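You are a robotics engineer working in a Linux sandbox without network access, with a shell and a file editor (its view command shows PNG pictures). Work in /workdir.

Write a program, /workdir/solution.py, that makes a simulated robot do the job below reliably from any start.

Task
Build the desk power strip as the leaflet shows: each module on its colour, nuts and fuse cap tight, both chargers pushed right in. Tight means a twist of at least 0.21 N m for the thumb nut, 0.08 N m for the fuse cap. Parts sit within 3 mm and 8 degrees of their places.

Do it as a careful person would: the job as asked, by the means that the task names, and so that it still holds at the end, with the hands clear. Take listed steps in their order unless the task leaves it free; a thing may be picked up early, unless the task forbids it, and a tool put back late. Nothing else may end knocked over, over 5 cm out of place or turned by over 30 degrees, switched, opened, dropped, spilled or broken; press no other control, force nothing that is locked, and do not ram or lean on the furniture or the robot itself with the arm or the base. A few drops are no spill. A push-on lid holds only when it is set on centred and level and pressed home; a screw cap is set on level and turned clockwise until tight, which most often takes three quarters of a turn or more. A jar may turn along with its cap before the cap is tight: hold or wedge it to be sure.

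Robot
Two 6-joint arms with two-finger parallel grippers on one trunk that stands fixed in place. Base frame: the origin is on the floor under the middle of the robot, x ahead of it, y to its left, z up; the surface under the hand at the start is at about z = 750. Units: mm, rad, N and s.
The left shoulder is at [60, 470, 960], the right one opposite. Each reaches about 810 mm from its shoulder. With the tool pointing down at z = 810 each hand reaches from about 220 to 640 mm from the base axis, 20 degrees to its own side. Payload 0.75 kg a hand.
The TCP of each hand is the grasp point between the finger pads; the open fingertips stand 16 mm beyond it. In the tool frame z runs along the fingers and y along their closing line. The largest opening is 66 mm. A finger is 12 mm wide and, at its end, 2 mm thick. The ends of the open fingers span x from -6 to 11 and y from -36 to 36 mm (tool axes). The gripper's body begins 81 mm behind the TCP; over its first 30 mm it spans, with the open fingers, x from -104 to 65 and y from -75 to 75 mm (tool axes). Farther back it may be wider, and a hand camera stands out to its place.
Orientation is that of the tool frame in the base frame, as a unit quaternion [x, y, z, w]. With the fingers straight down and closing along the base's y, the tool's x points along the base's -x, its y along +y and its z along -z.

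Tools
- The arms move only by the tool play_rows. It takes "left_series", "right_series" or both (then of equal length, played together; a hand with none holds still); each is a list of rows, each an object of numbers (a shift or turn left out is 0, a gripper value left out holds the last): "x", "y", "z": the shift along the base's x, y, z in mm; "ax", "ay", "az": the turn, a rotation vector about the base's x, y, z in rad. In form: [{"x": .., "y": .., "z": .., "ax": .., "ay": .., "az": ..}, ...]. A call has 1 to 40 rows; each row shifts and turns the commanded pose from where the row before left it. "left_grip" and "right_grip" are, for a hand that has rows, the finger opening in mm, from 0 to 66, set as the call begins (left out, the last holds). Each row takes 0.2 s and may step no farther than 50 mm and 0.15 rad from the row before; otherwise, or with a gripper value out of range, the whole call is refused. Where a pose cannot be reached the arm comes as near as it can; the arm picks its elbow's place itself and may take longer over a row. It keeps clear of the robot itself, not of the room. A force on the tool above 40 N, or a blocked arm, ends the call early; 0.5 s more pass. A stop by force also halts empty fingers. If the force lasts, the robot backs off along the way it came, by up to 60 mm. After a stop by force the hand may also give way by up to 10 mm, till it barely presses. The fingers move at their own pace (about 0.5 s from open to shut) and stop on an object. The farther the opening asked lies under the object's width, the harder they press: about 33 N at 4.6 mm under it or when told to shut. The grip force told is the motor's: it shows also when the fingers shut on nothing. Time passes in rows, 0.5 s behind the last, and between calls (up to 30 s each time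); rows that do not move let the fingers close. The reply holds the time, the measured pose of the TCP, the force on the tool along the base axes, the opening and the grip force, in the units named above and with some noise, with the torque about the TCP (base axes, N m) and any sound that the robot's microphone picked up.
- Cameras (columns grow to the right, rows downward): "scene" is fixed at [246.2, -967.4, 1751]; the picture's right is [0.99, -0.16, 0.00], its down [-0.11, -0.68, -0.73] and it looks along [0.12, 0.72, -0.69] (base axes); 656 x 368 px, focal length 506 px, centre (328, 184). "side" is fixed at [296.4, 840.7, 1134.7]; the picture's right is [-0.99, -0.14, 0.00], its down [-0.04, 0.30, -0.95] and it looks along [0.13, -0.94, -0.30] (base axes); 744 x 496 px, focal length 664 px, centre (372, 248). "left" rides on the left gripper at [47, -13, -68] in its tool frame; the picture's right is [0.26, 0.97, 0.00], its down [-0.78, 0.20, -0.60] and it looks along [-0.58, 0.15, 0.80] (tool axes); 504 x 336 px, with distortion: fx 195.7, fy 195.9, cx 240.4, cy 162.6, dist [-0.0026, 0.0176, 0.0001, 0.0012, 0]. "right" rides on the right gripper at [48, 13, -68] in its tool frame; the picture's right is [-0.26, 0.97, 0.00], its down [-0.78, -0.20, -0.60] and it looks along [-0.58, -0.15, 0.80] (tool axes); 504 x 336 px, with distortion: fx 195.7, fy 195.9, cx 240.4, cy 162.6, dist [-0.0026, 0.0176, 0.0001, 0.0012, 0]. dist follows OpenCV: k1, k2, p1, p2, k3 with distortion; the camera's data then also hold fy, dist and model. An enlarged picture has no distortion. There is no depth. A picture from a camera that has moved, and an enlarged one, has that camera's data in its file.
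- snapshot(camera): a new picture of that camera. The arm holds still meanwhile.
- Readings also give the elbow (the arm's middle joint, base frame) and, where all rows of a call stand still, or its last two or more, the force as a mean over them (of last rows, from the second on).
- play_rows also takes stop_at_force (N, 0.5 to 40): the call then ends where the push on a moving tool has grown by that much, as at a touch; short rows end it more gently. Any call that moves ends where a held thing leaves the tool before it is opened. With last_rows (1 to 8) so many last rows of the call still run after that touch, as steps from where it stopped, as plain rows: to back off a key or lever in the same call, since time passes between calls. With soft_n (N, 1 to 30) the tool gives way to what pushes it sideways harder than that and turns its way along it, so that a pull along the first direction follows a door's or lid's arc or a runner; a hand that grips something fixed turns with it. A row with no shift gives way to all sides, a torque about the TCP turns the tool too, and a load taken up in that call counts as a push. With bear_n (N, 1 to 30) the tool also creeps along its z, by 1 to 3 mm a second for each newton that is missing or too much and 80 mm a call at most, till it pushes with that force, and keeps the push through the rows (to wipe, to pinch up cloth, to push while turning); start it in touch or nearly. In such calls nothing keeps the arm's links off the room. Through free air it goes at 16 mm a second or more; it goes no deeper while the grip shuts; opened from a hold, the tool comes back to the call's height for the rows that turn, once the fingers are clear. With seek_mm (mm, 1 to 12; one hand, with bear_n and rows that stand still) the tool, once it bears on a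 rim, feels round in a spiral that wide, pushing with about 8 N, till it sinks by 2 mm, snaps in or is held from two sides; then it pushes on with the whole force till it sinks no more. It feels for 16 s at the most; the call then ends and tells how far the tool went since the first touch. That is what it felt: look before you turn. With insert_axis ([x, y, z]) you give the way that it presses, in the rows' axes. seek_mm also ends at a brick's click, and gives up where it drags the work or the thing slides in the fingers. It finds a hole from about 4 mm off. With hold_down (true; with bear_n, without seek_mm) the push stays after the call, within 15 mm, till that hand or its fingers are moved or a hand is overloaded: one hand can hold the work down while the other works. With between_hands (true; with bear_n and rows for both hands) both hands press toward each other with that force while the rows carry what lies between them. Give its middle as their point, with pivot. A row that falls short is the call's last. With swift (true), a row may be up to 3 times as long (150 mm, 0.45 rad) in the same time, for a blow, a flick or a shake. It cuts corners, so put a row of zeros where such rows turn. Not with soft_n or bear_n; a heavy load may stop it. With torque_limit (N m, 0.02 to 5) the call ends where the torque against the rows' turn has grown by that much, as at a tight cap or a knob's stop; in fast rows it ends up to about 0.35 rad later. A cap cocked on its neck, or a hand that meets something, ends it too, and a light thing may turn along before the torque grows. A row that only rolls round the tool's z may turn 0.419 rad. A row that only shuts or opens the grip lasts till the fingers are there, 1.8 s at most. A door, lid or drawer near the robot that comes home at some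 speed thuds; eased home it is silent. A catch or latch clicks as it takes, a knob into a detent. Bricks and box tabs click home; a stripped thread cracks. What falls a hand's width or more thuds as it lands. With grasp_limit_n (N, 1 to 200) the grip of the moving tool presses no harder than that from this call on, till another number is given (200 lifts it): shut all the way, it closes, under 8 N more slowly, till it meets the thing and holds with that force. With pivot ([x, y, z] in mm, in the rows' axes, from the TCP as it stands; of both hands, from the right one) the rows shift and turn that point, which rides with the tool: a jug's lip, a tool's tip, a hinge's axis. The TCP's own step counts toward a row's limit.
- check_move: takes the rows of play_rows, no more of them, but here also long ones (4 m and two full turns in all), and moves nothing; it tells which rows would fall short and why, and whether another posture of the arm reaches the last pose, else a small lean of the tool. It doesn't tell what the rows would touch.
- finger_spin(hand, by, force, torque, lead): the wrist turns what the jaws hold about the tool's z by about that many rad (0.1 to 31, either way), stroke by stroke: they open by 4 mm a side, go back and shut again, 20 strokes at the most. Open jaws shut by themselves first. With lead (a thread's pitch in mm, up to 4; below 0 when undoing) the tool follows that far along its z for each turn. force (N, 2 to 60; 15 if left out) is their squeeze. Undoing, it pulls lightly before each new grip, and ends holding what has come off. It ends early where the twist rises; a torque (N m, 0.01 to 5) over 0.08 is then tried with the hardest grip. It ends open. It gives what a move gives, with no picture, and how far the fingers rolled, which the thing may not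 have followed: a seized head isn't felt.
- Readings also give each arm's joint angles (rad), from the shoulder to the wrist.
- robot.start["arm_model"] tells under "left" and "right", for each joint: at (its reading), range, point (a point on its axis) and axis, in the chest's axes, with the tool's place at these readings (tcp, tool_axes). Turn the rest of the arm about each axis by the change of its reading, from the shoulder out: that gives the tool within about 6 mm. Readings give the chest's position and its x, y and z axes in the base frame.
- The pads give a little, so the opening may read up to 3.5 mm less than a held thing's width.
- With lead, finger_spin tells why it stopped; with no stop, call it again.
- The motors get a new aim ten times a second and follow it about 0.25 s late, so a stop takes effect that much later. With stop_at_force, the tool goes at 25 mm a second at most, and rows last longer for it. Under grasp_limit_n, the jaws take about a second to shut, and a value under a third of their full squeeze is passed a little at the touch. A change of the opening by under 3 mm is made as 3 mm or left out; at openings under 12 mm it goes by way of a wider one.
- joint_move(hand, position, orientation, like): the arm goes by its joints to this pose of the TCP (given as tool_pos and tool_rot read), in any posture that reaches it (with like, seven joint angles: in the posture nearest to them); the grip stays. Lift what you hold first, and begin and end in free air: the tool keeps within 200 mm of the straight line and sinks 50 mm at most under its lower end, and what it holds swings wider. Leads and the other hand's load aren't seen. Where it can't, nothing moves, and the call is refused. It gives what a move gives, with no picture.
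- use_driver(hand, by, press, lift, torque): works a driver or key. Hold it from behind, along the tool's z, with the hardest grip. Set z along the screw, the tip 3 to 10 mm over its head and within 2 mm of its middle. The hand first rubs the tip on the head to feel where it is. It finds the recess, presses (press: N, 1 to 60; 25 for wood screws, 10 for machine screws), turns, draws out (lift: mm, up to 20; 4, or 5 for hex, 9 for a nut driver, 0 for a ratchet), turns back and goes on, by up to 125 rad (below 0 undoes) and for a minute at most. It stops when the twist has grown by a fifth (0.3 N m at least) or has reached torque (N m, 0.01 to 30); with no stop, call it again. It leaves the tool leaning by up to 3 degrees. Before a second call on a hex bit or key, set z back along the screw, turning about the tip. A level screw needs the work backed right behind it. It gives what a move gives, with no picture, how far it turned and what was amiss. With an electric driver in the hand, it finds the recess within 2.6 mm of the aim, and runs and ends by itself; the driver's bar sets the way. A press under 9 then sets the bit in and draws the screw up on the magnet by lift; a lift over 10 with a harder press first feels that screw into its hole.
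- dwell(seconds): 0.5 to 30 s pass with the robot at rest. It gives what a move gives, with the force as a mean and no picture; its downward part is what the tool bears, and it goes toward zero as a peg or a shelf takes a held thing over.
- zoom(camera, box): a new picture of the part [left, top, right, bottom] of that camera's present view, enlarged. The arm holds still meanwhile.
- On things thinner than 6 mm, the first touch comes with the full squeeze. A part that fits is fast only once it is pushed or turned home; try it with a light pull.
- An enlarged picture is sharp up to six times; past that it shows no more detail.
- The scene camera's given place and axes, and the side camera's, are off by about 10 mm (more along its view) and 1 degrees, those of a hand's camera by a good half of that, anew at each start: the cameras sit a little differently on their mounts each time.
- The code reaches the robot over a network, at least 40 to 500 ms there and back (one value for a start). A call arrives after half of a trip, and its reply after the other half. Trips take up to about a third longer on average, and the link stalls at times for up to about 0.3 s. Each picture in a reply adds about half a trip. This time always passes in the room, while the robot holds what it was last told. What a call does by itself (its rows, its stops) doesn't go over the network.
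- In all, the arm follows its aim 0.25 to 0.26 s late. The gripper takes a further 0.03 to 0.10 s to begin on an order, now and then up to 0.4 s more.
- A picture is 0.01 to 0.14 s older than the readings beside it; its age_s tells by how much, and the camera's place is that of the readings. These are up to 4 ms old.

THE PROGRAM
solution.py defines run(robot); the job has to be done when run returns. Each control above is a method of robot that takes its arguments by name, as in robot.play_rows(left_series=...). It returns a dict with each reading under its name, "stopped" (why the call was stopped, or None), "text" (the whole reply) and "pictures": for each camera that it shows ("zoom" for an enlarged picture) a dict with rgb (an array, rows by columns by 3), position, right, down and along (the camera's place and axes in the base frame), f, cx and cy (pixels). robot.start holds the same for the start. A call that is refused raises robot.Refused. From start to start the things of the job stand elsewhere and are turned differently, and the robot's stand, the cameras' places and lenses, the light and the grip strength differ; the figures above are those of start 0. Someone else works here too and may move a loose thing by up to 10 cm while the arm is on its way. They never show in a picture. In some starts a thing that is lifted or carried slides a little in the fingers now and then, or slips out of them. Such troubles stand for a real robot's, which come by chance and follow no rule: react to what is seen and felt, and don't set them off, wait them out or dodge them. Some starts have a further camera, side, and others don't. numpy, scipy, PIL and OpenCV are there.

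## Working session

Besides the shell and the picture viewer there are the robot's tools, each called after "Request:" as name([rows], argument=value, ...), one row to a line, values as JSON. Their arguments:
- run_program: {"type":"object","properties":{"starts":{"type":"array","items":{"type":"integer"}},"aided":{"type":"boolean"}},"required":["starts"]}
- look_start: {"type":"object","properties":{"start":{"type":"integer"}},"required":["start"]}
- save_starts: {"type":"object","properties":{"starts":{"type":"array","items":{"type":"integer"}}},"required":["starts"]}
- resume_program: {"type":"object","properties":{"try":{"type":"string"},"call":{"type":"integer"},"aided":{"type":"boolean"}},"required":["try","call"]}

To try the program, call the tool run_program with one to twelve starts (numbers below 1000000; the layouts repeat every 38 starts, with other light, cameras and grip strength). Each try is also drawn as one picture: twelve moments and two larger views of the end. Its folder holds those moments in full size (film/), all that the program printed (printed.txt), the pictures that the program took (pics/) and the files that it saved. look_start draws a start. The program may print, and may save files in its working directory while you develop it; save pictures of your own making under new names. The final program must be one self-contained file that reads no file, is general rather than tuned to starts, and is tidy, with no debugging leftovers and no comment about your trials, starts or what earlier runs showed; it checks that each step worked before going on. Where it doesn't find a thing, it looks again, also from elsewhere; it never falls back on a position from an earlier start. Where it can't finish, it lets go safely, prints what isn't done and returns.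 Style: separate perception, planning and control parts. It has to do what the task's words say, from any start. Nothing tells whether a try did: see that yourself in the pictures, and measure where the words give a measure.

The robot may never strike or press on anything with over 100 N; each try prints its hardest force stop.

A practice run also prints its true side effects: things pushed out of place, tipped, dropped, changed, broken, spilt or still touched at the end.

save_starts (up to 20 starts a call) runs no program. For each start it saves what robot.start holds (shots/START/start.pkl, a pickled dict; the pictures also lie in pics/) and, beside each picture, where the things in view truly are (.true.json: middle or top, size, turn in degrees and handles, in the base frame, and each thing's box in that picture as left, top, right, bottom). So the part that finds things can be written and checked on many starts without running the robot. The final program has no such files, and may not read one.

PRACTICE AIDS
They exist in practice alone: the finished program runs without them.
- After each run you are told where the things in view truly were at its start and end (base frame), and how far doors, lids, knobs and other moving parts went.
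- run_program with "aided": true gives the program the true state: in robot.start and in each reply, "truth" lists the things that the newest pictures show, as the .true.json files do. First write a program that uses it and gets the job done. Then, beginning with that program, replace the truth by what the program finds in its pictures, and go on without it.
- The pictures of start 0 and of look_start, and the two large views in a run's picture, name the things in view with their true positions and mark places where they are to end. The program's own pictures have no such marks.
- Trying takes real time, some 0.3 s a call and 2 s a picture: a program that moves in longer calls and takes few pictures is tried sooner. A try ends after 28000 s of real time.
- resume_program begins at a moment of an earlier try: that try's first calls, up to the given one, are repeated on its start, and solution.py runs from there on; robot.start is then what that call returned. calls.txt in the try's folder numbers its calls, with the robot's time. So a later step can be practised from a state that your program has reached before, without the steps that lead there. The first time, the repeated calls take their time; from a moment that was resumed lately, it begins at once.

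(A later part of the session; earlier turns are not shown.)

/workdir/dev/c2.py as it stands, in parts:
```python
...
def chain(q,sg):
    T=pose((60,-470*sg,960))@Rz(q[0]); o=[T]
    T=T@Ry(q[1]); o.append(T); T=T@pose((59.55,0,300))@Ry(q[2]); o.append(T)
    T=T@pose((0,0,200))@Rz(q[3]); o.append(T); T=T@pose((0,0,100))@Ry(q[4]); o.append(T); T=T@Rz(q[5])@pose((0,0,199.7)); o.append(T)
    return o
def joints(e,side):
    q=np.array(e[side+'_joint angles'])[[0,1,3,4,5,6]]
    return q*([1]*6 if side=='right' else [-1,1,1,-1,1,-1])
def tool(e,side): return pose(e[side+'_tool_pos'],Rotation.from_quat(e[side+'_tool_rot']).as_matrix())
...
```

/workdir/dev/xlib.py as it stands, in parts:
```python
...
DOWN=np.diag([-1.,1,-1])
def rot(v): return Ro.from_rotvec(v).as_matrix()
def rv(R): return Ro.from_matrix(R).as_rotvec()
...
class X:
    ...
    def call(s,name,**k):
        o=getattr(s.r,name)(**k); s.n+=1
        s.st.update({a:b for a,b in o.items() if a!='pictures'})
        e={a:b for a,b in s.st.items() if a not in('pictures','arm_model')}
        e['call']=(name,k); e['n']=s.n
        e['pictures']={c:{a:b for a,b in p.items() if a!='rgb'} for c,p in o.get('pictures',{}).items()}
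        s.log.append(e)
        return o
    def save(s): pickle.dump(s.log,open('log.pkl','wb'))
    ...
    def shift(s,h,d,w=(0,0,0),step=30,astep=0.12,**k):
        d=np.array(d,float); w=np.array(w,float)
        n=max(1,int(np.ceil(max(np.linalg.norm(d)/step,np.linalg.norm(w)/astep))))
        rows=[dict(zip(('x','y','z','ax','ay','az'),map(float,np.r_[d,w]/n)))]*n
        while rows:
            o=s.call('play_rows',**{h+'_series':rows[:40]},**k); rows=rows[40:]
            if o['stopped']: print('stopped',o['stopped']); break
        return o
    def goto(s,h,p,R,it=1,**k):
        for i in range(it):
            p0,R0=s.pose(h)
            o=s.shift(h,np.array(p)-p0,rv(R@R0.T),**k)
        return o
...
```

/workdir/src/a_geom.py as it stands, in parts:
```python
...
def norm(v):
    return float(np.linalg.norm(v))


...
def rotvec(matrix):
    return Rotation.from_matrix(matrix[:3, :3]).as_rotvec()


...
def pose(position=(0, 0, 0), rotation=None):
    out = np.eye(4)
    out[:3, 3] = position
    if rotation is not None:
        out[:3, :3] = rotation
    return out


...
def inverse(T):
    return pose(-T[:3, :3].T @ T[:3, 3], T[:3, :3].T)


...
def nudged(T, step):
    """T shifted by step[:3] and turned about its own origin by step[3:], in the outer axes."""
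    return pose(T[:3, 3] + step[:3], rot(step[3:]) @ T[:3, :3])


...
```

```bash
cd /workdir/dev
cat > c3.py <<'E'
from c2 import *
def ik(T,sg):
    w=T[:3,3]-199.7*T[:3,2]-[60,-470*sg,960]; r=np.hypot(w[0],w[1]); d=norm(w); L=np.hypot(59.55,300); off=math.atan2(59.55,300)
    q1=np.arctan2(w[1],w[0]); e=np.arccos((d*d-L**2-300**2)/(2*L*300))
    up=np.arctan2(r,w[2])-np.arctan2(300*np.sin(e),L+300*np.cos(e))
    a=Rotation.from_matrix((rot([0,0,q1])@rot([0,up+e,0])).T@T[:3,:3]).as_euler('ZYZ')
    return np.array([q1,up-off,e+off,*a])
def grav(q):
    a=q[1]+0.196; b=q[1]+q[2]; c=chain(q,1); z=c[5][:3,2]; x=c[5][:3,0]
    ax=[c[0][:3,2],c[1][:3,1],c[2][:3,1],c[3][:3,2],c[4][:3,1],c[5][:3,2]]
    return np.sin(a),np.sin(b),[np.cross(z,-EZ)@k for k in ax],[np.cross(x,-EZ)@k for k in ax]
if __name__=='__main__':
 for st in(0,8,12,18,29,7):
  log=pickle.load(open(f'/workdir/runs/008_start{st}/log.pkl','rb'))
  for side in('left','right'):
    sg=1 if side=='right' else -1
    E=[e for e in log if 'cmd' in e and e['cmd'][0]==side]
    qc=np.array([ik(pose(*e['cmd'][1]),sg) for e in E]); q=np.array([ik(tool(e,side),sg) for e in E])
    er=(q-qc)*1000; mv=np.diff(q,axis=0,prepend=q[:1])*1000; G=[grav(a) for a in q]
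    o=[]
    for j in range(6):
        k=np.abs(mv[:,j])>40
        F=np.array([[1,np.sign(m[j])]+([g[0],g[1],g[2][j]] if j==1 else [g[1],g[2][j]] if j==2 else [g[2][j]] if j in(3,4) else []) for m,g in zip(mv,G)])
        c=least_squares(lambda c:F[k]@c-er[k,j],np.zeros(F.shape[1]),loss='soft_l1').x; r=F[k]@c-er[k,j]
        o.append(f"{c.round(1)} r{1.48*np.median(np.abs(r)):.1f}")
    print(st,side[0],' | '.join(o))
    if st==8 and side=='left':
        k=[i for i,e in enumerate(E) if e.get('tag')==('step',side)]; k=[k[0]-1]+k
        for j in(0,1,2,4): print(j,'cmd',((qc[k,j]-qc[k[0],j])*1000).round(1)); print(j,'act',((q[k,j]-qc[k[0],j])*1000).round(1))
 print(log[20]['text'][:200],log[20]['call'][0],[ (e['call'][0],e['time_s']) for e in log[20:26]])
E
python3 c3.py
```

```text
0 l [1.9 0.1] r5.5 | [ -2.5 -13.6  34.1 -19.4  -5.1] r8.2 | [-108.6   -3.2  131.1   22.1] r12.0 | [-11.8   0.9  34.9] r8.9 | [ -6.   -4.6 -15.7] r8.5 | [3.2 0.3] r7.6
0 r [-8.8 -2.6] r5.8 | [-109.6  -15.5   22.1  106.3    3.2] r6.8 | [-55.9 -12.2  59.1  21.2] r16.1 | [13.7 -1.9 43.3] r4.6 | [11.1 -2.8 -7. ] r15.6 | [-7.6  1.8] r9.5
8 l [ 2.8 -0.5] r5.6 | [-59.2 -16.5  22.5  52.8   9.5] r4.1 | [-2.5 -9.5 17.6 14.3] r9.6 | [-8.7  0.7 21. ] r8.1 | [-6.6 -5.4 -9.3] r10.4 | [ 2.  -1.9] r6.8
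0 cmd [ 0.   0.   0.   0.   0.   0.   0.   0.   0.   0.   0.   0.   0.   0.   0.   0.   0.   1.5  3.   4.5  6.   7.4  8.9 10.3 11.8]
0 act [-0.2 -0.4 -2.  -1.5 -1.  -1.  -0.4 -1.2 -1.1 -1.7 -1.  -2.  -0.9 -0.9 -1.3  0.  -0.2  0.5  0.   0.2  0.2  2.   1.7  6.5  6.9]
1 cmd [ 0.  -0.7 -1.4 -2.  -2.7 -3.3 -3.9 -4.6 -5.2 -4.6 -3.9 -3.3 -2.7 -2.  -1.4 -0.7  0.   2.8  5.5  8.3 11.1 13.8 16.6 19.4 22.2]
1 act [13.1 11.8 12.1 12.5 11.9 11.5 10.8 10.9 10.1  8.9  8.   8.   8.   9.2  8.   8.6  7.1  7.8  7.1  6.8  6.8  7.1  8.2 13.8 14. ]
2 cmd [  0.   -2.6  -5.3  -7.9 -10.6 -13.2 -15.9 -18.6 -21.3 -18.6 -15.9 -13.2 -10.6  -7.9  -5.3  -2.6   0.   -3.2  -6.4  -9.6 -12.8 -16.  -19.2 -22.4 -25.7]
2 act [ 9.2  9.6  9.4  7.2  6.3  5.   1.  -4.6 -5.4 -4.4 -4.  -5.1 -5.4 -6.8 -5.1 -2.3  0.4 -0.1  1.1  2.1  2.1  1.8 -0.5 -4.6 -7.9]
4 cmd [ 0.   3.3  6.6  9.9 13.2 16.5 19.8 23.2 26.5 23.2 19.8 16.5 13.2  9.9  6.6  3.3  0.   0.4  0.8  1.2  1.7  2.1  2.6  3.   3.5]
4 act [-21.6 -16.3  -8.1  -1.9   1.4   3.1   7.8  13.2  14.8  13.3  11.1  10.4   9.8   5.5   0.5  -1.   -6.8  -5.3  -7.4  -8.2  -8.2  -8.1  -8.6  -8.4  -8. ]
8 r [-1.6  0.7] r4.2 | [-28.9 -15.5  27.2  22.1  -6.2] r12.7 | [ 37.7 -11.1 -41.4  21.8] r19.1 | [11.1 -9.3 -5.9] r6.9 | [14.3  1.3  2.7] r13.3 | [-5.6 -0.5] r9.5
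12 l [ 0.1 -1.3] r6.6 | [ -3.9 -13.3  24.6  -6.6   5.6] r4.8 | [ 43.9  -8.6 -34.8   5.1] r9.4 | [ 3.8 -1.  23.4] r11.9 | [ 0.5 -1.8 17.8] r10.0 | [-0.5  1.1] r5.6
12 r [-8.5  2.3] r6.1 | [-19.1 -16.1  12.3   1.1 -22.1] r5.2 | [-178.9  -13.5  200.7   43. ] r10.5 | [17.2  1.  35.1] r9.4 | [  6.5  -9.5 -55.4] r21.0 | [-9.6  2. ] r8.2
18 l [ 2.4 -1.5] r5.6 | [ 546.1    0.1  114.3 -620.4 -185.3] r57.8 | [ 249.8  -12.7 -253.3    4.8] r14.1 | [ -9.3  -7.4 -28.2] r18.6 | [  25.2  -13.8 -851.2] r130.1 | [-1.3 -0. ] r10.6
18 r [-5.9 -2. ] r4.8 | [-49.5 -16.1  15.6  49.3   7.6] r9.5 | [-42.2 -11.2  50.1   7. ] r9.9 | [ 8.5 -1.2 48.9] r10.3 | [  2.5  -9.  -22.5] r8.6 | [-3.3 -2.4] r9.8
29 l [1.1 1.3] r4.9 | [-66.2 -17.1  36.8  58.5   9.6] r4.8 | [ 50.2 -10.8 -55.5 -19.8] r8.5 | [-6.2  4.3 32.6] r16.1 | [ 7.5 -5.5 19.6] r8.2 | [2.5 5. ] r8.6
29 r [-7.1  2.3] r10.6 | [ 200.   -35.4  183.  -332.2  -24. ] r49.5 | [-168.3  -20.4  217.6  212.3] r76.9 | [ -2.6  13.2 -14.4] r48.7 | [ -12.4  -12.9 -129.8] r55.4 | [-19.6   4.2] r28.9
7 l [-1.3 -1.4] r4.4 | [-27.6 -12.9  25.3  23.2  -1.1] r7.7 | [ 40.1  -9.7 -44.8  15. ] r13.9 | [-6.7 -3.9 25.4] r7.0 | [ 8.8 -3.8  6.4] r13.5 | [-0.1 -2.1] r10.0
7 r [-4.5  1.2] r5.1 | [ 43.2 -14.6  28.1 -64.5 -17.6] r4.9 | [-80.8 -11.8  90.9  30.8] r10.2 | [16.6  2.8 45.1] r12.5 | [ 5.8 -6.9 -8.2] r13.0 | [-3.8 -0.9] r8.3
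time_s: 36.0
left_tool_pos: [355.1, -25.1, 946.5]
left_tool_rot: [0.459, 0.887, -0.017, 0.054]
left_ft_force: [-10.9, 17.9, -4.8]
left_wrist_torque: [-0.27, -0.08, -0.01]
left_opening: 66.0
left_grip_ play_rows [('play_rows', 36.0), ('snapshot', 36.0), ('play_rows', 40.2), ('snapshot', 40.2), ('play_rows', 44.0), ('snapshot', 44.0)]
```

```bash
cd /workdir; cat > dev/e4.py <<'E'
def fk(q,sg):
    R=rot([0,0,q[0]])@rot([0,q[1],0]); p=np.array([60,-470*sg,960])+R@[59.55,0,300]
    R=R@rot([0,q[2],0]); p=p+R@[0,0,300]; R=R@rot([0,0,q[3]])@rot([0,q[4],0])@rot([0,0,q[5]])
    return p+R@[0,0,199.7],R
def run(robot):
    x=X(robot); rng=np.random.default_rng(1); h='left'; sg=-1
    cmd={k:x.pose(k) for k in('left','right')}
    def go(h,p,R,tag=None,**k):
        o=x.shift(h,np.array(p)-cmd[h][0],rv(R@cmd[h][1].T),**k); cmd[h]=(np.array(p,float),R); x.log[-1]['cmd']=(h,cmd[h]); x.log[-1]['tag']=tag; return o
    def wait(tag,s=0.5):
        x.call('dwell',seconds=s); x.log[-1]['tag']=tag; x.log[-1]['cmd']=(h,cmd[h])
    for i in range(4): wait('init')
    go('right',[300,-620,1000],DOWN)
    q0=np.array([-0.6,0.55,1.0,0.0,1.5,-0.5])
    go(h,*fk(q0,sg),'big')
    for i in range(8): wait('big')
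    amp=np.array([2,4,4,4,4,4])*1e-3
    q=q0.copy()
    for s in [1]*10+[-1]*20+[1]*20:
        q=q+s*amp; go(h,*fk(q,sg),'tri'); wait('tri2',1.0)
    for i in range(24):
        q=q0+rng.uniform(-1,1,6)*[.3,.25,.3,.4,.4,.8]
        if fk(q,sg)[0][2]<860: continue
        go(h,*fk(q,sg),'rand'); wait('rand1'); wait('rand2',1.5)
    print(x.call('dwell',seconds=0.5)['text'])
    print(x.call('snapshot',camera='left').keys())
    print(x.call('check_move',left_series=[{'x':400}]))
    x.save()
E
cat dev/xlib.py dev/e4.py > solution.py
```

```text
(no output)
```

Request:
run_program(starts=[8,0])

```text
start 8: the program ran to its end; ended at 264 s after 189 calls; force stops 0; side effects: none; picture: runs/009_start8/film.png
truly, at the start (base frame, mm): strip housing middle [492.0, 21.0, 788.0], turned -90.0 degrees; fuse module middle [442.0, 305.0, 780.0], turned 154.0 degrees; switch module middle [379.0, 8.0, 774.0], turned 3.0 degrees; socket module middle [605.0, 377.0, 773.0], turned 23.0 degrees; socket module middle [370.0, 141.0, 773.0], turned 148.0 degrees; charging module middle [594.0, 277.0, 773.0], turned -132.0 degrees; network module middle [404.0, 398.0, 773.0], turned 12.0 degrees; cover frame middle [587.0, 18.0, 762.0], turned -90.0 degrees; fuse middle [468.0, -252.0, 772.0], turned -90.0 degrees; thumb nut middle [315.0, 207.0, 764.0], turned 57.0 degrees; phone charger middle [553.0, -252.0, 785.0], turned -90.0 degrees; thumb nut middle [316.0, -107.0, 764.0], turned -154.0 degrees; phone charger middle [553.0, -327.0, 785.0], turned -90.0 degrees; fuse cap middle [440.0, -352.0, 769.0], turned 117.0 degrees; green parts board middle [457.0, 18.0, 761.0], turned -90.0 degrees
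truly, at the end (base frame, mm): strip housing middle [492.0, 21.0, 788.0], turned -90.0 degrees; fuse module middle [442.0, 305.0, 780.0], turned 154.0 degrees; switch module middle [379.0, 8.0, 774.0], turned 3.0 degrees; socket module middle [605.0, 377.0, 773.0], turned 23.0 degrees; socket module middle [370.0, 141.0, 773.0], turned 148.0 degrees; charging module middle [594.0, 277.0, 773.0], turned -132.0 degrees; network module middle [404.0, 398.0, 773.0], turned 12.0 degrees; cover frame middle [587.0, 18.0, 762.0], turned -90.0 degrees; fuse middle [468.0, -252.0, 772.0], turned -90.0 degrees; thumb nut middle [315.0, 207.0, 764.0], turned 57.0 degrees; phone charger middle [553.0, -252.0, 785.0], turned -90.0 degrees; thumb nut middle [316.0, -107.0, 764.0], turned -154.0 degrees; phone charger middle [553.0, -327.0, 785.0], turned -90.0 degrees; fuse cap middle [440.0, -352.0, 769.0], turned 117.0 degrees; leaflet middle [787.0, 125.0, 883.0], turned -96.0 degrees; cloth middle [571.0, -685.0, 752.0], its own corners [[441.0, -490.0, 751.0], [490.0, -504.0, 751.0], [795.0, -710.0, 751.0], [781.0, -628.0, 751.0]], 54% lying open
time_s: 263.5
left_tool_pos: [596.0, 184.8, 1088.9]
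left_tool_rot: [-0.288, 0.917, -0.196, 0.193]
left_ft_force: [-6.2, 3.8, -4.5]
left_mean force: [-5.9, 3.55, -3.64]
left_wrist_torque: [0.06, 0.24, -0.03]
left_opening: 66.0
left_grip_force: 0.1
left_joint angles: [0.489, 0.569, 0.0, 0.742, 0.002, 1.276, 1.096]
left_elbow: [247.2, 371.0, 1180.9]
right_tool_pos: [297.5, -617.2, 1004.2]
right_tool_rot: [0.002, 1.0, 0.011, 0.0]
right_ft_force: [-0.1, 0.2, 0.4]
right_mean force: [-0.24, 0.07, 0.08]
right_wrist_torque: [0.03, 0.01, -0.02]
right_opening: 66.0
right_grip_force: 0.0
right_joint angles: [-0.569, -0.236, 0.0, 2.012, 0.019, 1.377, -0.569]
right_elbow: [49.9, -464.1, 1265.8]
chest position: [-0.0, 0.1, 959.7]
chest axes: [[1.0, 0.0, 0.0], [0.0, 1.0, 0.0], [0.0, 0.0, 1.0]]
dict_keys(['stopped', 'text', 'taken', 'pictures'])
{'stopped': None, 'text': 'left hand would fall short: row 1 (row 1: the arm is stretched; short by 372.0 mm and 0.0 rad; no clear posture reaches the last pose from here)', 'left hand would fall short': 'row 1 (row 1: the arm is stretched; short by 372.0 mm and 0.0 rad; no clear posture reaches the last pose from here)', 'pictures': {}}

start 0: the program ran to its end; ended at 342 s after 189 calls; force stops 0; side effects: none; picture: runs/009_start0/film.png
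truly, at the start (base frame, mm): strip housing middle [494.0, -28.0, 788.0], turned -91.0 degrees; fuse module middle [417.0, 320.0, 780.0], turned -107.0 degrees; switch module middle [331.0, -112.0, 774.0], turned 119.0 degrees; socket module middle [604.0, 346.0, 773.0], turned -97.0 degrees; socket module middle [321.0, 108.0, 773.0], turned 169.0 degrees; charging module middle [539.0, 236.0, 773.0], turned -177.0 degrees; network module middle [526.0, 338.0, 773.0], turned -114.0 degrees; cover frame middle [589.0, -33.0, 762.0], turned -91.0 degrees; fuse middle [465.0, -301.0, 772.0], turned -91.0 degrees; thumb nut middle [366.0, 208.0, 764.0], turned 77.0 degrees; phone charger middle [550.0, -302.0, 785.0], turned -91.0 degrees; thumb nut middle [394.0, -150.0, 764.0], turned 79.0 degrees; phone charger middle [549.0, -377.0, 785.0], turned -91.0 degrees; fuse cap middle [440.0, -409.0, 769.0], turned -70.0 degrees; green parts board middle [459.0, -31.0, 761.0], turned -91.0 degrees
truly, at the end (base frame, mm): strip housing middle [494.0, -28.0, 788.0], turned -91.0 degrees; fuse module middle [417.0, 320.0, 780.0], turned -107.0 degrees; switch module middle [331.0, -112.0, 774.0], turned 119.0 degrees; socket module middle [604.0, 346.0, 773.0], turned -97.0 degrees; socket module middle [321.0, 108.0, 773.0], turned 169.0 degrees; charging module middle [539.0, 236.0, 773.0], turned -177.0 degrees; network module middle [526.0, 338.0, 773.0], turned -114.0 degrees; cover frame middle [589.0, -33.0, 762.0], turned -91.0 degrees; fuse middle [465.0, -301.0, 772.0], turned -91.0 degrees; thumb nut middle [366.0, 208.0, 764.0], turned 77.0 degrees; phone charger middle [550.0, -302.0, 785.0], turned -91.0 degrees; thumb nut middle [394.0, -150.0,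 764.0], turned 79.0 degrees; phone charger middle [549.0, -377.0, 785.0], turned -91.0 degrees; fuse cap middle [440.0, -409.0, 769.0], turned -70.0 degrees; leaflet middle [784.0, 38.0, 883.0], turned -92.0 degrees; cloth middle [571.0, -736.0, 752.0], its own corners [[440.0, -540.0, 751.0], [490.0, -554.0, 751.0], [794.0, -761.0, 751.0], [781.0, -678.0, 751.0]], 54% lying open
time_s: 340.5
left_tool_pos: [594.6, 182.1, 1093.7]
left_tool_rot: [-0.287, 0.916, -0.199, 0.197]
left_ft_force: [8.6, -3.6, 4.5]
left_mean force: [8.46, -4.28, 5.46]
left_wrist_torque: [0.02, 0.2, -0.06]
left_opening: 65.9
left_grip_force: 0.0
left_joint angles: [0.496, 0.562, 0.0, 0.738, -0.003, 1.271, 1.103]
left_elbow: [245.1, 370.0, 1181.9]
right_tool_pos: [296.7, -616.9, 1005.4]
right_tool_rot: [0.001, 1.0, 0.01, -0.001]
right_ft_force: [1.0, 0.4, 0.8]
right_mean force: [0.04, 0.11, 0.05]
right_wrist_torque: [0.0, 0.04, 0.02]
right_opening: 65.9
right_grip_force: 0.0
right_joint angles: [-0.567, -0.237, 0.0, 2.011, 0.017, 1.381, -0.571]
right_elbow: [48.8, -463.1, 1265.9]
chest position: [-0.1, 0.0, 960.0]
chest axes: [[1.0, 0.0, 0.0], [0.0, 1.0, 0.0], [0.0, 0.0, 1.0]]
dict_keys(['stopped', 'text', 'taken', 'pictures'])
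{'stopped': None, 'text': 'left hand would fall short: row 1 (row 1: the arm is stretched; short by 373.0 mm and 0.0 rad; no clear posture reaches the last pose from here)', 'left hand would fall short': 'row 1 (row 1: the arm is stretched; short by 373.0 mm and 0.0 rad; no clear posture reaches the last pose from here)', 'pictures': {}}
```

```bash
cd /workdir/dev; cat > c4.py <<'E'
from c3 import *
for st in(8,0):
    log=pickle.load(open(glob.glob(f'/workdir/runs/009_start{st}/log.pkl')[0],'rb')); E=[e for e in log if 'cmd' in e and e['cmd'][0]=='left']
    qc=np.array([ik(pose(*e['cmd'][1]),-1) for e in E])*1000; q=np.array([ik(tool(e,'left'),-1) for e in E])*1000; qj=np.array([joints(e,'left') for e in E])*1000
    tag=np.array([e['tag'] for e in E]); t=np.array([e['time_s'] for e in E])
    print('q-qj',(q-qj).mean(0).round(1),(q-qj).std(0).round(1))
    k=(tag=='big'); print(np.c_[t[k],(q-qc)[k]].round(1)[[0,1,2,4,8]])
    k=tag=='tri2'
    for j in range(6): print(j,(q-qc)[k,j].round(0).astype(int)[::(1 if st==8 else 2)])
    a,b,c=[np.flatnonzero(tag==s) for s in('rand','rand1','rand2')]
    print('creep',np.abs(q[b]-q[a]).mean(0).round(1),np.abs(q[c]-q[b]).mean(0).round(1))
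    mv=q[c]-q[a-1]
    if st==8:
        for j in range(6): print(j,'+',np.sort((q-qc)[c,j][mv[:,j]>0]).round(0),'-',np.sort((q-qc)[c,j][mv[:,j]<0]).round(0))
E
python3 c4.py
```

```text
q-qj [-0.1 -0.4  1.   0.2 -1.2 -0.9] [0.7 1.  1.7 1.  1.6 0.9]
[[10.4  1.8 -4.6 18.8 -2.1 -3.6  2. ]
 [11.4  2.2 -4.4 19.  -2.8 -6.7  2.4]
 [12.5  2.  -4.1 18.2 -2.8 -6.2  2.2]
 [14.6  1.6 -4.  17.8 -1.8 -7.6  3.8]
 [18.8  2.3 -2.4 14.  -3.5 -6.6  2.6]]
0 [ 0  1  0  0  1  0 -2  1 -1 -2  0  2  3  5  5  6  3  6  5  6  4  6  4  6  4  6  4  5  3  5  2  0 -2 -1 -1  0  0  0  1  1  1  0  2 -1  1  0  0 -2 -1  0]
1 [ -5  -7 -11  -9  -7  -6  -9  -9  -6  -9  -3  -1   3   7  11  12  17  18  18  18  18  14  17  17  19  21  25  26  25  30  25  17  13   8   2  -1  -3  -8 -11  -8  -8 -10  -7 -12  -9 -11 -14  -9  -9 -12]
2 [ 9 12 15 16 11  8 12  8  7  9 11 18 20 21 15 18 20 22 18 22 23 28 22 23 22 16 16 15 14  4  4 12  9  8 16 12  8 17 19 16 16 15  9 18 13 17 20 14 14 17]
3 [-2 -7 -5 -4 -5 -3 -1 -6 -6 -5 -5  1  4 -1 -1 -3  2 -2 -2 -3  0 -4 -1 -2  1 -4  1 -2  1 -3 -1 -5  0 -5 -5 -7 -5 -5 -4 -4 -3 -3 -7 -5 -5 -3 -8 -2 -5 -5]
4 [ -8  -9 -15 -14 -10  -3 -10 -10  -4  -8  -2 -10  -6  -9  -3  -4 -12 -10 -11  -9  -8 -13  -8 -10  -5  -3  -1  -1  -3   2  -4  -8  -5  -8 -10 -11  -9 -17 -13 -11 -10 -11  -9 -15 -10 -14 -17 -13 -10 -14]
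5 [-2 -2  0  0 -1  3  1  2 -2 -3  1  4  2  6  8  3  3  8  9  2  5  7  7  2  3  7  6  9  2  6  1 -2 -5  2 -2 -3 -3  2  1  1 -1  2  2 -5  3 -1 -3  0  0 -2]
creep [0.4 1.6 3.1 2.3 2.5 1.5] [0.3 1.  2.  0.6 1.6 0.7]
0 + [-5. -5. -4. -2.  2.  3.  6.  7.  7.  7.] - [-3. -3. -2. -1.  0.  0.  1.  2.  4.  5.  6.  6.  6.  6.]
1 + [-14. -13. -11. -10. -10. -10.  -9.  -8.  -5.  -2.  -1.   2.] - [-6. 13. 13. 15. 17. 17. 18. 20. 21. 24. 24. 32.]
2 + [-20. -12.  -2.   1.   3.   7.   8.  11.  11.  15.  15.  27.  32.] - [-10.  -3.   0.   6.  12.  15.  17.  19.  22.  29.  31.]
3 + [-21. -16. -16. -12. -11.  -6.  -3.  -2.  -1.   1.   4.] - [-12. -11. -10.  -8.  -6.  -2.   2.   4.   6.   9.  10.  10.  12.]
4 + [-17. -11. -10.  -7.  -7.  -4.  -3.  -1.   2.   8.] - [-20. -18. -17. -12.  -5.  -5.  -4.  -3.  -2.  -0.   2.   2.   3.  11.]
5 + [-16. -14. -11.  -5.  -4.  -2.  -2.   0.   1.   3.  10.] - [-10.  -5.  -5.  -4.  -2.  -2.  -1.   1.   5.   7.  10.  10.  10.]
q-qj [-0.1 -0.4  0.7  0.3 -1.1 -0.9] [0.7 1.1 1.7 1.  1.7 1.1]
[[12.8  3.1 -6.9 16.4 -0.8 -5.1  3.3]
 [14.2  3.9 -5.2 12.6 -2.7 -4.   6.1]
 [15.6  3.2 -3.6  9.6 -0.8 -1.5  3.3]
 [18.6  4.3 -5.6 12.5 -3.3 -6.2  4.5]
 [24.6  4.7 -4.1  9.7 -3.3 -4.8  4.9]]
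0 [ 2  2 -1 -3 -1  1  5  2  3  6  4  4  4  3  3  3 -1 -1 -2 -3 -3  1 -2 -1 -2]
1 [-6 -6 -7  0  0  2 11 17 21 24 22 25 20 26 27 21 13  4 -6 -4  1 -5 -3  1 -4]
2 [ 4  4  4 -1 -1  8 12  2 10  3  9  3  8 -1  7  1  6  1 13  5  4  8  3 -5  0]
3 [ -4  -5  -6  -4  -7  -4  -3  -2  -2  -3  -4  -3  -4  -1  -2  -7  -3  -7  -6  -5  -6 -11  -5  -8  -5]
4 [-3 -6 -8 -1 -1 -2 -6  5  0  4 -2  3 -3  3 -1 -8 -9 -1 -9 -4  0 -7 -6  4 -1]
5 [ 0  2 -2  0  0  1  9  1  7  4  4  5  3  4  6  4 -4  2 -2 -7 -1 -1  1 -2  1]
creep [0.4 1.3 2.4 1.9 1.8 0.8] [0.3 1.  1.9 0.8 1.7 0.9]
```

```bash
cd /workdir/dev; cat > c5.py <<'E'
from c3 import *
for st in(8,0):
    log=pickle.load(open(f'/workdir/runs/009_start{st}/log.pkl','rb'))[:-2]
    p=np.array([np.r_[e['time_s'],e['right_tool_pos'],joints(e,'right')*1000] for e in log]); 
    print((p[4:]-np.r_[0,p[-1,1:]])[[0,1,2,3,4,5,6,8,12,20,40,60,80,120,160]].round(1))
    print('noise',np.diff(p[60:],axis=0).std(0).round(2)/1.41, np.diff([rotvec(tool(e,'right')@inverse(tool(log[-1],'right')))/DEG for e in log[60:]],axis=0).std(0)/1.41)
    print('init',np.array([np.r_[e['time_s'],e['left_tool_pos']] for e in log[:4]]))
log=pickle.load(open(f'/workdir/runs/008_start8/log.pkl','rb'))
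E=[e for e in log if e.get('tag')==('fing','left')]
for e in E: p=list(e['pictures'].values())[0]; print(p['position'],p['along'],e['left_tool_pos'],e['left_opening'])
E
python3 c5.py
```

```text
[[  8.4  -1.8   1.5  -1.2   4.   -5.   11.   -3.   -5.    4. ]
 [ 10.4  -1.4   1.3  -0.9   4.   -5.    9.   -2.   -5.    2. ]
 [ 11.4  -1.3   1.3  -0.8   4.   -5.    9.   -2.   -5.    2. ]
 [ 12.5  -1.3   1.   -0.8   4.   -5.    7.   -2.   -5.    2. ]
 [ 13.5  -1.2   0.9  -0.7   4.   -5.    7.   -2.   -3.    2. ]
 [ 14.6  -1.1   0.8  -0.6   4.   -3.    7.   -2.   -3.    2. ]
 [ 15.7  -1.    0.8  -0.4   4.   -3.    6.   -2.   -3.    2. ]
 [ 17.8  -0.9   0.7  -0.3   2.   -3.    6.   -2.   -3.    2. ]
 [ 21.9  -0.6   0.6   0.1   2.   -3.    4.   -2.   -3.    2. ]
 [ 31.5  -0.3   0.4   0.3   2.   -1.    2.   -2.   -2.    0. ]
 [ 54.8  -0.2   0.2   0.3   2.    0.    0.    0.   -2.    0. ]
 [ 78.2  -0.2   0.2   0.1   0.    0.    0.    0.    0.    0. ]
 [101.3   0.    0.    0.1   0.    0.    0.    0.    0.    0. ]
 [153.9   0.    0.    0.    0.    0.    0.    0.    0.    0. ]
 [222.5   0.    0.    0.    0.    0.    0.    0.    0.    0. ]]
noise [0.41843972 0.0141844  0.0141844  0.0070922  0.         0.         0.         0.         0.12765957 0.        ] [0.00721055 0.00001442 0.        ]
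init [[   1.1  335.2  250.2 1090.7]
 [   2.1  335.2  250.2 1090.8]
 [   3.2  335.2  250.3 1090.8]
 [   4.2  335.2  250.3 1090.8]]
[[ 10.6  -3.5   2.5  -1.3   2.   -9.   12.   -1.    5.    4. ]
 [ 12.8  -2.2   1.6  -0.7   2.   -6.    8.   -1.    3.    2. ]
 [ 14.2  -1.9   1.5  -0.5   2.   -6.    7.   -1.    3.    2. ]
 [ 15.6  -1.7   1.3  -0.3   2.   -6.    7.   -1.    3.    2. ]
 [ 17.2  -1.5   1.5  -0.2   2.   -4.    5.   -1.    3.    2. ]
 [ 18.6  -1.3   1.3  -0.1   2.   -4.    5.   -1.    3.    2. ]
 [ 20.2  -1.1   1.2   0.1   2.   -4.    3.   -1.    3.    2. ]
 [ 23.1  -0.8   0.7   0.2   2.   -4.    3.   -1.    1.    2. ]
 [ 28.8  -0.4   0.4   0.4   2.   -4.    1.    0.    1.    2. ]
 [ 41.2  -0.3   0.3   0.5   0.   -2.    1.    0.    1.    2. ]
 [ 72.8  -0.1   0.1   0.3   0.    0.    0.    0.    0.    2. ]
 [104.5   0.    0.    0.2   0.    0.    0.    0.    0.    2. ]
 [136.    0.    0.    0.1   0.    0.    0.    0.    0.    2. ]
 [204.9   0.    0.    0.1   0.    0.    0.    0.    0.    0. ]
 [290.5   0.    0.    0.    0.    0.    0.    0.    0.    0. ]]
noise [0.41843972 0.0212766  0.         0.0141844  0.         0.         0.         0.         0.         0.12765957] [0. 0. 0.]
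init [[   1.3  354.8  221.  1029.4]
 [   2.7  354.8  221.  1029.4]
 [   4.2  354.8  220.9 1029.3]
 [   5.7  354.8  220.9 1029.3]]
[407.  538.1 983.7] [ 0.1225  0.1387 -0.9827] [415.8, 548.9, 901.2] 66.0
[407.3 537.8 983.8] [ 0.123   0.1394 -0.9826] [416.0, 548.5, 901.4] 43.9
[407.4 537.5 983.8] [ 0.123   0.1434 -0.982 ] [416.2, 548.5, 901.4] 22.0
[407.6 537.6 983.7] [ 0.1234  0.1421 -0.9821] [416.4, 548.5, 901.4] 0.0
[407.8 537.6 984. ] [ 0.1242  0.1405 -0.9823] [416.8, 548.7, 901.3] 65.7
```

```bash
cd /workdir; cat > dev/e5.py <<'E'
def run(robot):
    x=X(robot); rng=np.random.default_rng(1); h='left'
    def rows(d,n,tag,w=(0,0,0),**k):
        x.call('play_rows',left_series=[dict(zip(('x','y','z','ax','ay','az'),map(float,np.r_[d,w]/n)))]*n,**k); x.log[-1]['tag']=tag
    x.goto('right',[300,-620,1000],DOWN); x.goto(h,[480,200,900],DOWN); x.call('dwell',seconds=5)
    for i in range(10): rows([0,0,0],1,'zero')
    for i in range(16): rows([0,0,-0.05],1,'z.05')
    for i in range(30): rows([0,0,-0.4],1,'z.4')
    for i in range(16): rows([0,0,-2],1,'z2')
    rows([0,0,60],3,'up')
    for i in range(16): rows([0,0,-2],8,'z2x8')
    rows([0,0,40],3,'up')
    for i in range(16): rows([0,0,-2],1,'z2stop',stop_at_force=30)
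    for i in range(30): rows([0.4,0,0],1,'x.4')
    for k in range(6):
        tgt=np.array([480,200,880])+rng.uniform(-40,40,3); x.goto(h,tgt,DOWN); x.log[-1]['tag']='servo0'; x.log[-1]['tgt']=tgt
        for i in range(12):
            p,R=x.pose(h); g=0.8 if k<3 else 0.5
            rows((tgt-p)*g,1,'servo',rv(DOWN@R.T)*g); x.log[-1]['tgt']=tgt
    x.save()
E
cat dev/xlib.py dev/e5.py > solution.py
```

```text
(no output)
```

Request:
run_program(starts=[8])

```text
start 8: the program ran to its end; ended at 200 s after 217 calls; force stops 0; side effects: none; picture: runs/010_start8/film.png
truly, at the start (base frame, mm): strip housing middle [492.0, 21.0, 788.0], turned -90.0 degrees; fuse module middle [442.0, 305.0, 780.0], turned 154.0 degrees; switch module middle [379.0, 8.0, 774.0], turned 3.0 degrees; socket module middle [605.0, 377.0, 773.0], turned 23.0 degrees; socket module middle [370.0, 141.0, 773.0], turned 148.0 degrees; charging module middle [594.0, 277.0, 773.0], turned -132.0 degrees; network module middle [404.0, 398.0, 773.0], turned 12.0 degrees; cover frame middle [587.0, 18.0, 762.0], turned -90.0 degrees; fuse middle [468.0, -252.0, 772.0], turned -90.0 degrees; thumb nut middle [315.0, 207.0, 764.0], turned 57.0 degrees; phone charger middle [553.0, -252.0, 785.0], turned -90.0 degrees; thumb nut middle [316.0, -107.0, 764.0], turned -154.0 degrees; phone charger middle [553.0, -327.0, 785.0], turned -90.0 degrees; fuse cap middle [440.0, -352.0, 769.0], turned 117.0 degrees; green parts board middle [457.0, 18.0, 761.0], turned -90.0 degrees
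truly, at the end (base frame, mm): strip housing middle [492.0, 21.0, 788.0], turned -90.0 degrees; fuse module middle [442.0, 305.0, 780.0], turned 154.0 degrees; switch module middle [379.0, 8.0, 774.0], turned 3.0 degrees; socket module middle [605.0, 377.0, 773.0], turned 23.0 degrees; socket module middle [370.0, 141.0, 773.0], turned 148.0 degrees; charging module middle [594.0, 277.0, 773.0], turned -132.0 degrees; network module middle [404.0, 398.0, 773.0], turned 12.0 degrees; cover frame middle [587.0, 18.0, 762.0], turned -90.0 degrees; fuse middle [468.0, -252.0, 772.0], turned -90.0 degrees; thumb nut middle [315.0, 207.0, 764.0], turned 57.0 degrees; phone charger middle [553.0, -252.0, 785.0], turned -90.0 degrees; thumb nut middle [316.0, -107.0, 764.0], turned -154.0 degrees; phone charger middle [553.0, -327.0, 785.0], turned -90.0 degrees; fuse cap middle [440.0, -352.0, 769.0], turned 117.0 degrees; green parts board middle [457.0, 18.0, 761.0], turned -90.0 degrees; leaflet middle [787.0, 125.0, 883.0], turned -96.0 degrees
```

```bash
cd /workdir/dev; cat > c6.py <<'E'
from c3 import *
log=pickle.load(open(f'/workdir/runs/010_start8/log.pkl','rb'))
for tag in('zero','z.05','z.4','z2','z2x8','z2stop','x.4'):
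    k=[i for i,e in enumerate(log) if e.get('tag')==tag]; k=[k[0]-1]+k
    p=np.array([log[i]['left_tool_pos'] for i in k]); print(tag); 
    for r in (p-p[0]).T[:,1:]: print('  ',' '.join('%.1f'%v for v in r))
E=[e for e in log if 'tgt' in e]
d=np.array([np.array(e['left_tool_pos'])-e['tgt'] for e in E]).reshape(6,13,3)
print(np.linalg.norm(d[...,:2],axis=2).round(1)); print(d[...,2].round(1))
E
python3 c6.py
```

```text
zero
   0.1 0.1 0.1 0.2 0.2 0.3 0.3 0.3 0.4 0.4
   0.0 0.0 0.0 0.0 0.0 0.0 0.0 0.0 0.0 0.0
   -0.1 -0.1 -0.1 -0.2 -0.2 -0.2 -0.3 -0.3 -0.3 -0.4
z.05
   0.0 0.1 0.1 0.0 0.0 0.0 0.4 0.3 0.3 -0.1 -0.1 -0.1 -0.1 -0.2 -0.2 -0.1
   0.0 0.0 0.0 -0.2 -0.2 -0.2 -0.4 -0.4 -0.3 -0.3 -0.3 -0.3 -0.2 -0.2 -0.2 -0.1
   0.0 -0.1 -0.1 -0.2 -0.3 -0.3 -0.4 -0.6 -0.7 -0.5 -0.6 -0.6 -0.8 -0.9 -1.0 -1.2
z.4
   0.0 0.0 0.0 0.3 0.3 0.8 0.7 1.0 0.9 0.8 1.2 1.1 1.1 1.0 1.0 0.9 1.0 1.6 1.6 1.4 1.3 1.1 1.0 0.8 0.7 0.6 0.6 0.5 0.9 0.4
   0.0 0.0 0.0 -0.2 -0.2 -0.4 -0.3 -0.5 -0.4 -0.5 -0.7 -0.7 -0.6 -0.5 -0.5 -0.5 -0.5 -0.8 -0.8 -0.7 -0.6 -0.8 -0.8 -0.4 -0.3 -0.5 -0.5 -0.5 -0.5 -0.2
   0.0 -0.1 -0.1 -0.2 -0.3 -1.1 -1.2 -1.4 -1.6 -1.7 -1.8 -2.0 -2.2 -2.6 -2.8 -2.9 -3.1 -3.3 -3.5 -4.2 -4.4 -5.1 -5.3 -6.4 -6.6 -7.3 -7.5 -7.7 -8.2 -9.2
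z2
   0.2 0.5 0.6 0.6 0.8 0.6 0.7 1.1 1.2 1.4 0.6 1.0 0.9 0.8 1.1 1.4
   -0.1 -0.5 -0.3 -0.4 -0.4 -0.2 -0.7 -0.7 -0.9 -0.8 -0.3 -0.7 -0.5 -0.5 -0.8 -1.1
   -0.4 -2.3 -4.2 -6.7 -8.2 -10.1 -12.5 -13.8 -15.4 -17.7 -20.1 -21.7 -23.4 -25.5 -27.9 -30.1
z2x8
   0.9 1.6 2.4 2.5 2.6 2.8 2.6 2.6 2.5 2.7 3.4 3.8 3.7 4.1 3.6 3.6
   -0.6 -1.2 -1.6 -1.7 -1.6 -1.7 -1.5 -1.8 -1.6 -1.8 -2.0 -2.2 -2.3 -2.5 -2.1 -2.1
   2.9 3.5 3.5 3.6 2.2 2.1 1.2 0.2 -0.6 -0.8 -0.9 -1.3 -2.8 -3.5 -5.4 -6.7
z2stop
   0.0 0.6 2.3 2.7 3.3 3.3 3.1 3.7 4.0 4.4 4.5 3.9 4.3 4.8 4.5 4.3
   0.0 -0.2 -1.4 -1.7 -1.9 -2.1 -1.8 -2.2 -2.5 -2.7 -2.7 -2.3 -2.6 -3.0 -2.8 -2.7
   0.4 0.7 0.6 0.7 0.6 -0.5 -1.8 -1.8 -2.9 -3.4 -5.2 -6.9 -7.4 -8.3 -10.7 -12.6
x.4
   -0.2 -0.3 -0.4 -0.3 -0.3 -0.3 -0.2 -0.1 0.1 0.2 0.5 0.6 0.8 1.9 2.0 3.2 3.6 4.2 4.3 4.4 5.0 5.2 5.5 5.8 6.1 6.2 6.7 7.8 8.3 8.4
   0.3 0.4 0.4 0.4 0.4 0.4 0.3 0.3 0.4 0.4 0.3 0.3 0.2 0.8 0.8 0.1 0.4 0.3 0.3 0.2 -0.2 -0.2 0.2 0.5 0.3 0.3 0.1 0.6 0.4 0.4
   -0.7 -1.7 -3.6 -3.8 -3.8 -4.1 -4.0 -4.0 -4.4 -4.3 -4.8 -4.8 -5.3 -4.8 -4.7 -4.3 -4.2 -4.7 -4.7 -4.6 -4.2 -4.1 -4.1 -4.7 -4.2 -4.2 -4.6 -5.1 -4.3 -4.3
[[0.6 0.4 0.6 0.5 0.7 0.8 0.8 0.9 0.6 1.4 2.1 1.1 1.6]
 [2.1 1.2 1.3 0.9 0.9 0.5 0.6 1.9 2.4 0.6 0.5 2.4 1.2]
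 [2.1 1.7 1.3 1.6 0.6 1.1 2.6 0.7 0.7 2.8 0.9 0.4 0.7]
 [1.8 0.9 0.  0.4 0.3 0.6 0.6 0.6 0.6 0.5 0.5 1.4 1.2]
 [3.3 2.1 0.7 0.9 1.2 1.2 0.6 0.6 0.6 0.8 1.  1.2 1.3]
 [3.6 0.8 0.4 2.  1.7 1.2 1.5 2.1 1.  1.1 1.5 0.6 0.3]]
[[-9.8 -2.4 -1.   0.4  0.6  0.7  0.8  0.9  1.   1.1  1.3  4.   3.7]
 [-3.2 -0.4 -0.4 -0.5 -0.5 -3.8 -3.8 -3.9 -3.4 -0.2  0.1  0.1 -0.5]
 [ 1.7 -0.7 -0.7 -0.4  3.4  3.6  3.7  0.  -0.1  0.8  1.8  1.6  1.6]
 [-7.8 -4.3 -1.7 -0.9  0.1  0.2  0.3  0.5  0.6  0.7  0.8  2.   2.5]
 [ 3.2  0.9  0.6  0.7  0.   0.2  0.1  0.2  0.2  0.4  0.4  0.3  0.1]
 [-2.2 -0.6 -0.  -0.5 -0.8 -4.7 -4.7 -4.  -3.9 -3.7 -2.6 -0.6 -0.2]]
```

```bash
cd /workdir/dev; cat > c7.py <<'E'
from c3 import *
log=pickle.load(open(f'/workdir/runs/010_start8/log.pkl','rb'))
C=tool(pickle.load(open('/workdir/shots/8/start.pkl','rb')),'left')
for e in log:
    if e['call'][0]=='play_rows':
        for r in e['call'][1].get('left_series',[]): C=nudged(C,np.array([r[k] for k in('x','y','z','ax','ay','az')]))
    e['qc']=ik(C,-1)*1000; e['q']=ik(tool(e,'left'),-1)*1000; e['qj']=joints(e,'left')*1000
E=[e for e in log if 'tgt' in e]
for r in(1,2):
    S=E[13*r:13*r+13]
    for j in range(6):
        print(j,'cmd',' '.join('%5.1f'%(e['qc'][j]-S[0]['qc'][j]) for e in S),'  act',' '.join('%5.1f'%(e['q'][j]-S[0]['qc'][j]) for e in S))
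    print()
S=[e for e in log if e.get('tag')=='z2x8']
for j in(1,2,4): print(j,'cmd',' '.join('%4.0f'%(e['qc'][j]-S[0]['qc'][j]) for e in S),'  act',' '.join('%4.0f'%(e['q'][j]-S[0]['qc'][j]) for e in S))
S=[e for e in log if e.get('tag')=='z.4']
for j in(1,2,4): print(j,'cmd',' '.join('%4.1f'%(e['qc'][j]-S[0]['qc'][j]) for e in S),'\n  act',' '.join('%4.1f'%(e['q'][j]-S[0]['q'][j]) for e in S))
E
python3 c7.py
```

```text
0 cmd   0.0  -1.4  -2.3  -3.2  -2.2  -0.5   1.2   2.7   2.8   3.1   2.9   2.6   1.3   act   1.7   1.1   1.1  -1.3  -2.1  -2.2  -1.9  -0.2  -0.4   0.3   0.3   1.6   1.4
1 cmd   0.0   1.8  -1.5  -5.4  -9.2 -13.5 -17.4 -22.0 -24.2 -27.0 -29.6 -32.7 -35.2   act -19.2 -13.0 -12.4 -12.3 -11.8 -12.2 -11.2 -14.1 -13.2 -13.9 -13.3 -14.1 -19.1
2 cmd   0.0 -12.1  -6.9  -0.7   5.1  11.8   8.6   6.8   0.3  -3.6   0.8   6.9  11.7   act  28.4   7.3   6.2   6.5   5.5  17.6  15.7  21.3  18.1   8.4   6.2   7.7  18.9
3 cmd   0.0  -0.5  -1.9  -3.3  -4.7  -7.5 -10.3 -12.2  -5.9  -2.1  -3.2  -4.3  -4.1   act  -7.1  -6.0  -6.0  -6.0  -4.3  -4.2  -5.3 -15.6 -12.5  -6.4  -6.4  -8.0  -6.2
4 cmd   0.0   8.1   5.4   2.3  -0.6  -4.7   0.7   4.0   9.0   6.6   0.5  -7.0  -3.5   act  -4.1   9.1   9.6   9.3  10.8  -0.9   1.7  -0.2   8.7  13.4  15.0   1.6  -3.6
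5 cmd   0.0  -6.0  -9.8  -5.6  -2.7   1.2  -1.3  -4.2  -7.0  -5.9  -4.3  -2.8  -4.1   act   4.8   2.0  -8.0  -6.5  -7.6   0.2   0.8   1.0  -4.0  -4.7  -4.7  -1.1  -1.7

0 cmd   0.0   2.1   4.0   3.8   3.3   2.4   1.7   0.8  -0.2  -1.1  -1.7  -2.1  -1.4   act  -2.5  -2.3   0.3   0.7   1.2   0.9   1.1   1.3   1.2   0.8   0.6  -0.7  -1.2
1 cmd   0.0  -1.7  -0.1   1.5   3.5   6.5   9.0  11.1  14.6  18.4  20.6  23.4  25.4   act  17.7  13.9  13.7  13.3  11.8  12.4  13.0  11.3  11.0  13.0  12.3  13.2  12.4
2 cmd   0.0   7.8   3.1  -1.7  -6.2  -2.0   3.3   9.7   3.3  -3.8  -5.4  -5.4  -4.5   act  -0.9  14.3  14.6  14.2   3.9   2.2   0.8  16.6  17.4  10.7   8.6   7.5   9.0
3 cmd   0.0  -2.7  -3.2  -3.8  -3.4  -3.4  -3.7  -3.8  -0.8   2.2   2.3   0.0  -3.1   act   1.2  -1.5  -1.5  -2.5  -2.1  -1.7  -1.9  -5.9  -5.9  -2.3   0.7   1.8  -1.7
4 cmd   0.0  -2.0  -1.1  -0.2  -1.2  -8.3 -12.6 -11.7  -1.5   9.3  -0.6  -2.9  -3.9   act   1.3  -2.2  -2.3   0.1   7.5   4.2  -2.2 -14.0 -14.5  11.1   1.7   0.1  -2.7
5 cmd   0.0   2.6   4.7   4.6   4.0   3.2   2.5   1.7  -0.0  -1.6  -2.3  -0.6   0.8   act  -0.9  -0.1   2.5   3.2   3.6   3.2   3.5   4.7   4.6   3.2   0.3   0.7  -0.9

1 cmd    0    2    4    6    7    9   11   13   15   17   20   22   24   26   28   31   act   18   17   16   15   14   14   13   13   13   13   15   15   13   14   15   15
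2 cmd    0    4    8   11   15   18   22   25   29   32   35   39   42   45   48   51   act   17   18   19   20   25   26   32   34   37   38   36   37   45   46   51   55
4 cmd    0   -6  -11  -17  -22  -28  -33  -39  -44  -49  -55  -60  -66  -71  -76  -82   act   -6  -11  -17  -19  -27  -29  -35  -39  -43  -45  -46  -50  -61  -64  -69  -75
1 cmd  0.0  0.4  0.8  1.2  1.6  2.1  2.5  2.9  3.3  3.7  4.1  4.6  5.0  5.4  5.8  6.3  6.7  7.1  7.6  8.0  8.4  8.9  9.3  9.7 10.2 10.6 11.1 11.5 12.0 12.4 
  act  0.0  0.1  0.1  0.3  0.4  1.2  0.8  0.3  0.8  0.8  1.7  1.6  1.7  0.4  1.8  1.6  1.0  2.8  3.0  3.0  2.7  3.3  3.9  3.8  3.6  4.4  4.6  5.7  5.6  5.4
2 cmd  0.0  0.7  1.4  2.0  2.7  3.4  4.0  4.7  5.4  6.0  6.7  7.4  8.0  8.7  9.3 10.0 10.6 11.3 11.9 12.5 13.2 13.8 14.5 15.1 15.7 16.3 17.0 17.6 18.2 18.8 
  act  0.0  0.2  0.2  0.2  0.3  1.8  2.8  4.3  4.2  4.5  3.3  4.1  4.8  8.3  6.6  7.3  9.1  6.7  7.0  9.5 10.7 12.1 11.7 15.7 16.9 17.8 18.1 16.9 19.0 22.7
4 cmd  0.0 -1.1 -2.2 -3.3 -4.3 -5.4 -6.5 -7.6 -8.7 -9.8 -10.8 -11.9 -13.0 -14.1 -15.2 -16.2 -17.3 -18.4 -19.5 -20.5 -21.6 -22.7 -23.8 -24.8 -25.9 -27.0 -28.0 -29.1 -30.2 -31.2 
  act  0.0 -0.3 -0.3 -2.2 -2.4 -7.4 -8.0 -11.8 -11.1 -11.4 -12.2 -13.0 -13.6 -17.6 -15.6 -16.1 -19.0 -19.4 -20.0 -22.4 -23.3 -25.4 -24.5 -28.4 -29.3 -31.1 -31.7 -29.9 -34.5 -37.0
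```

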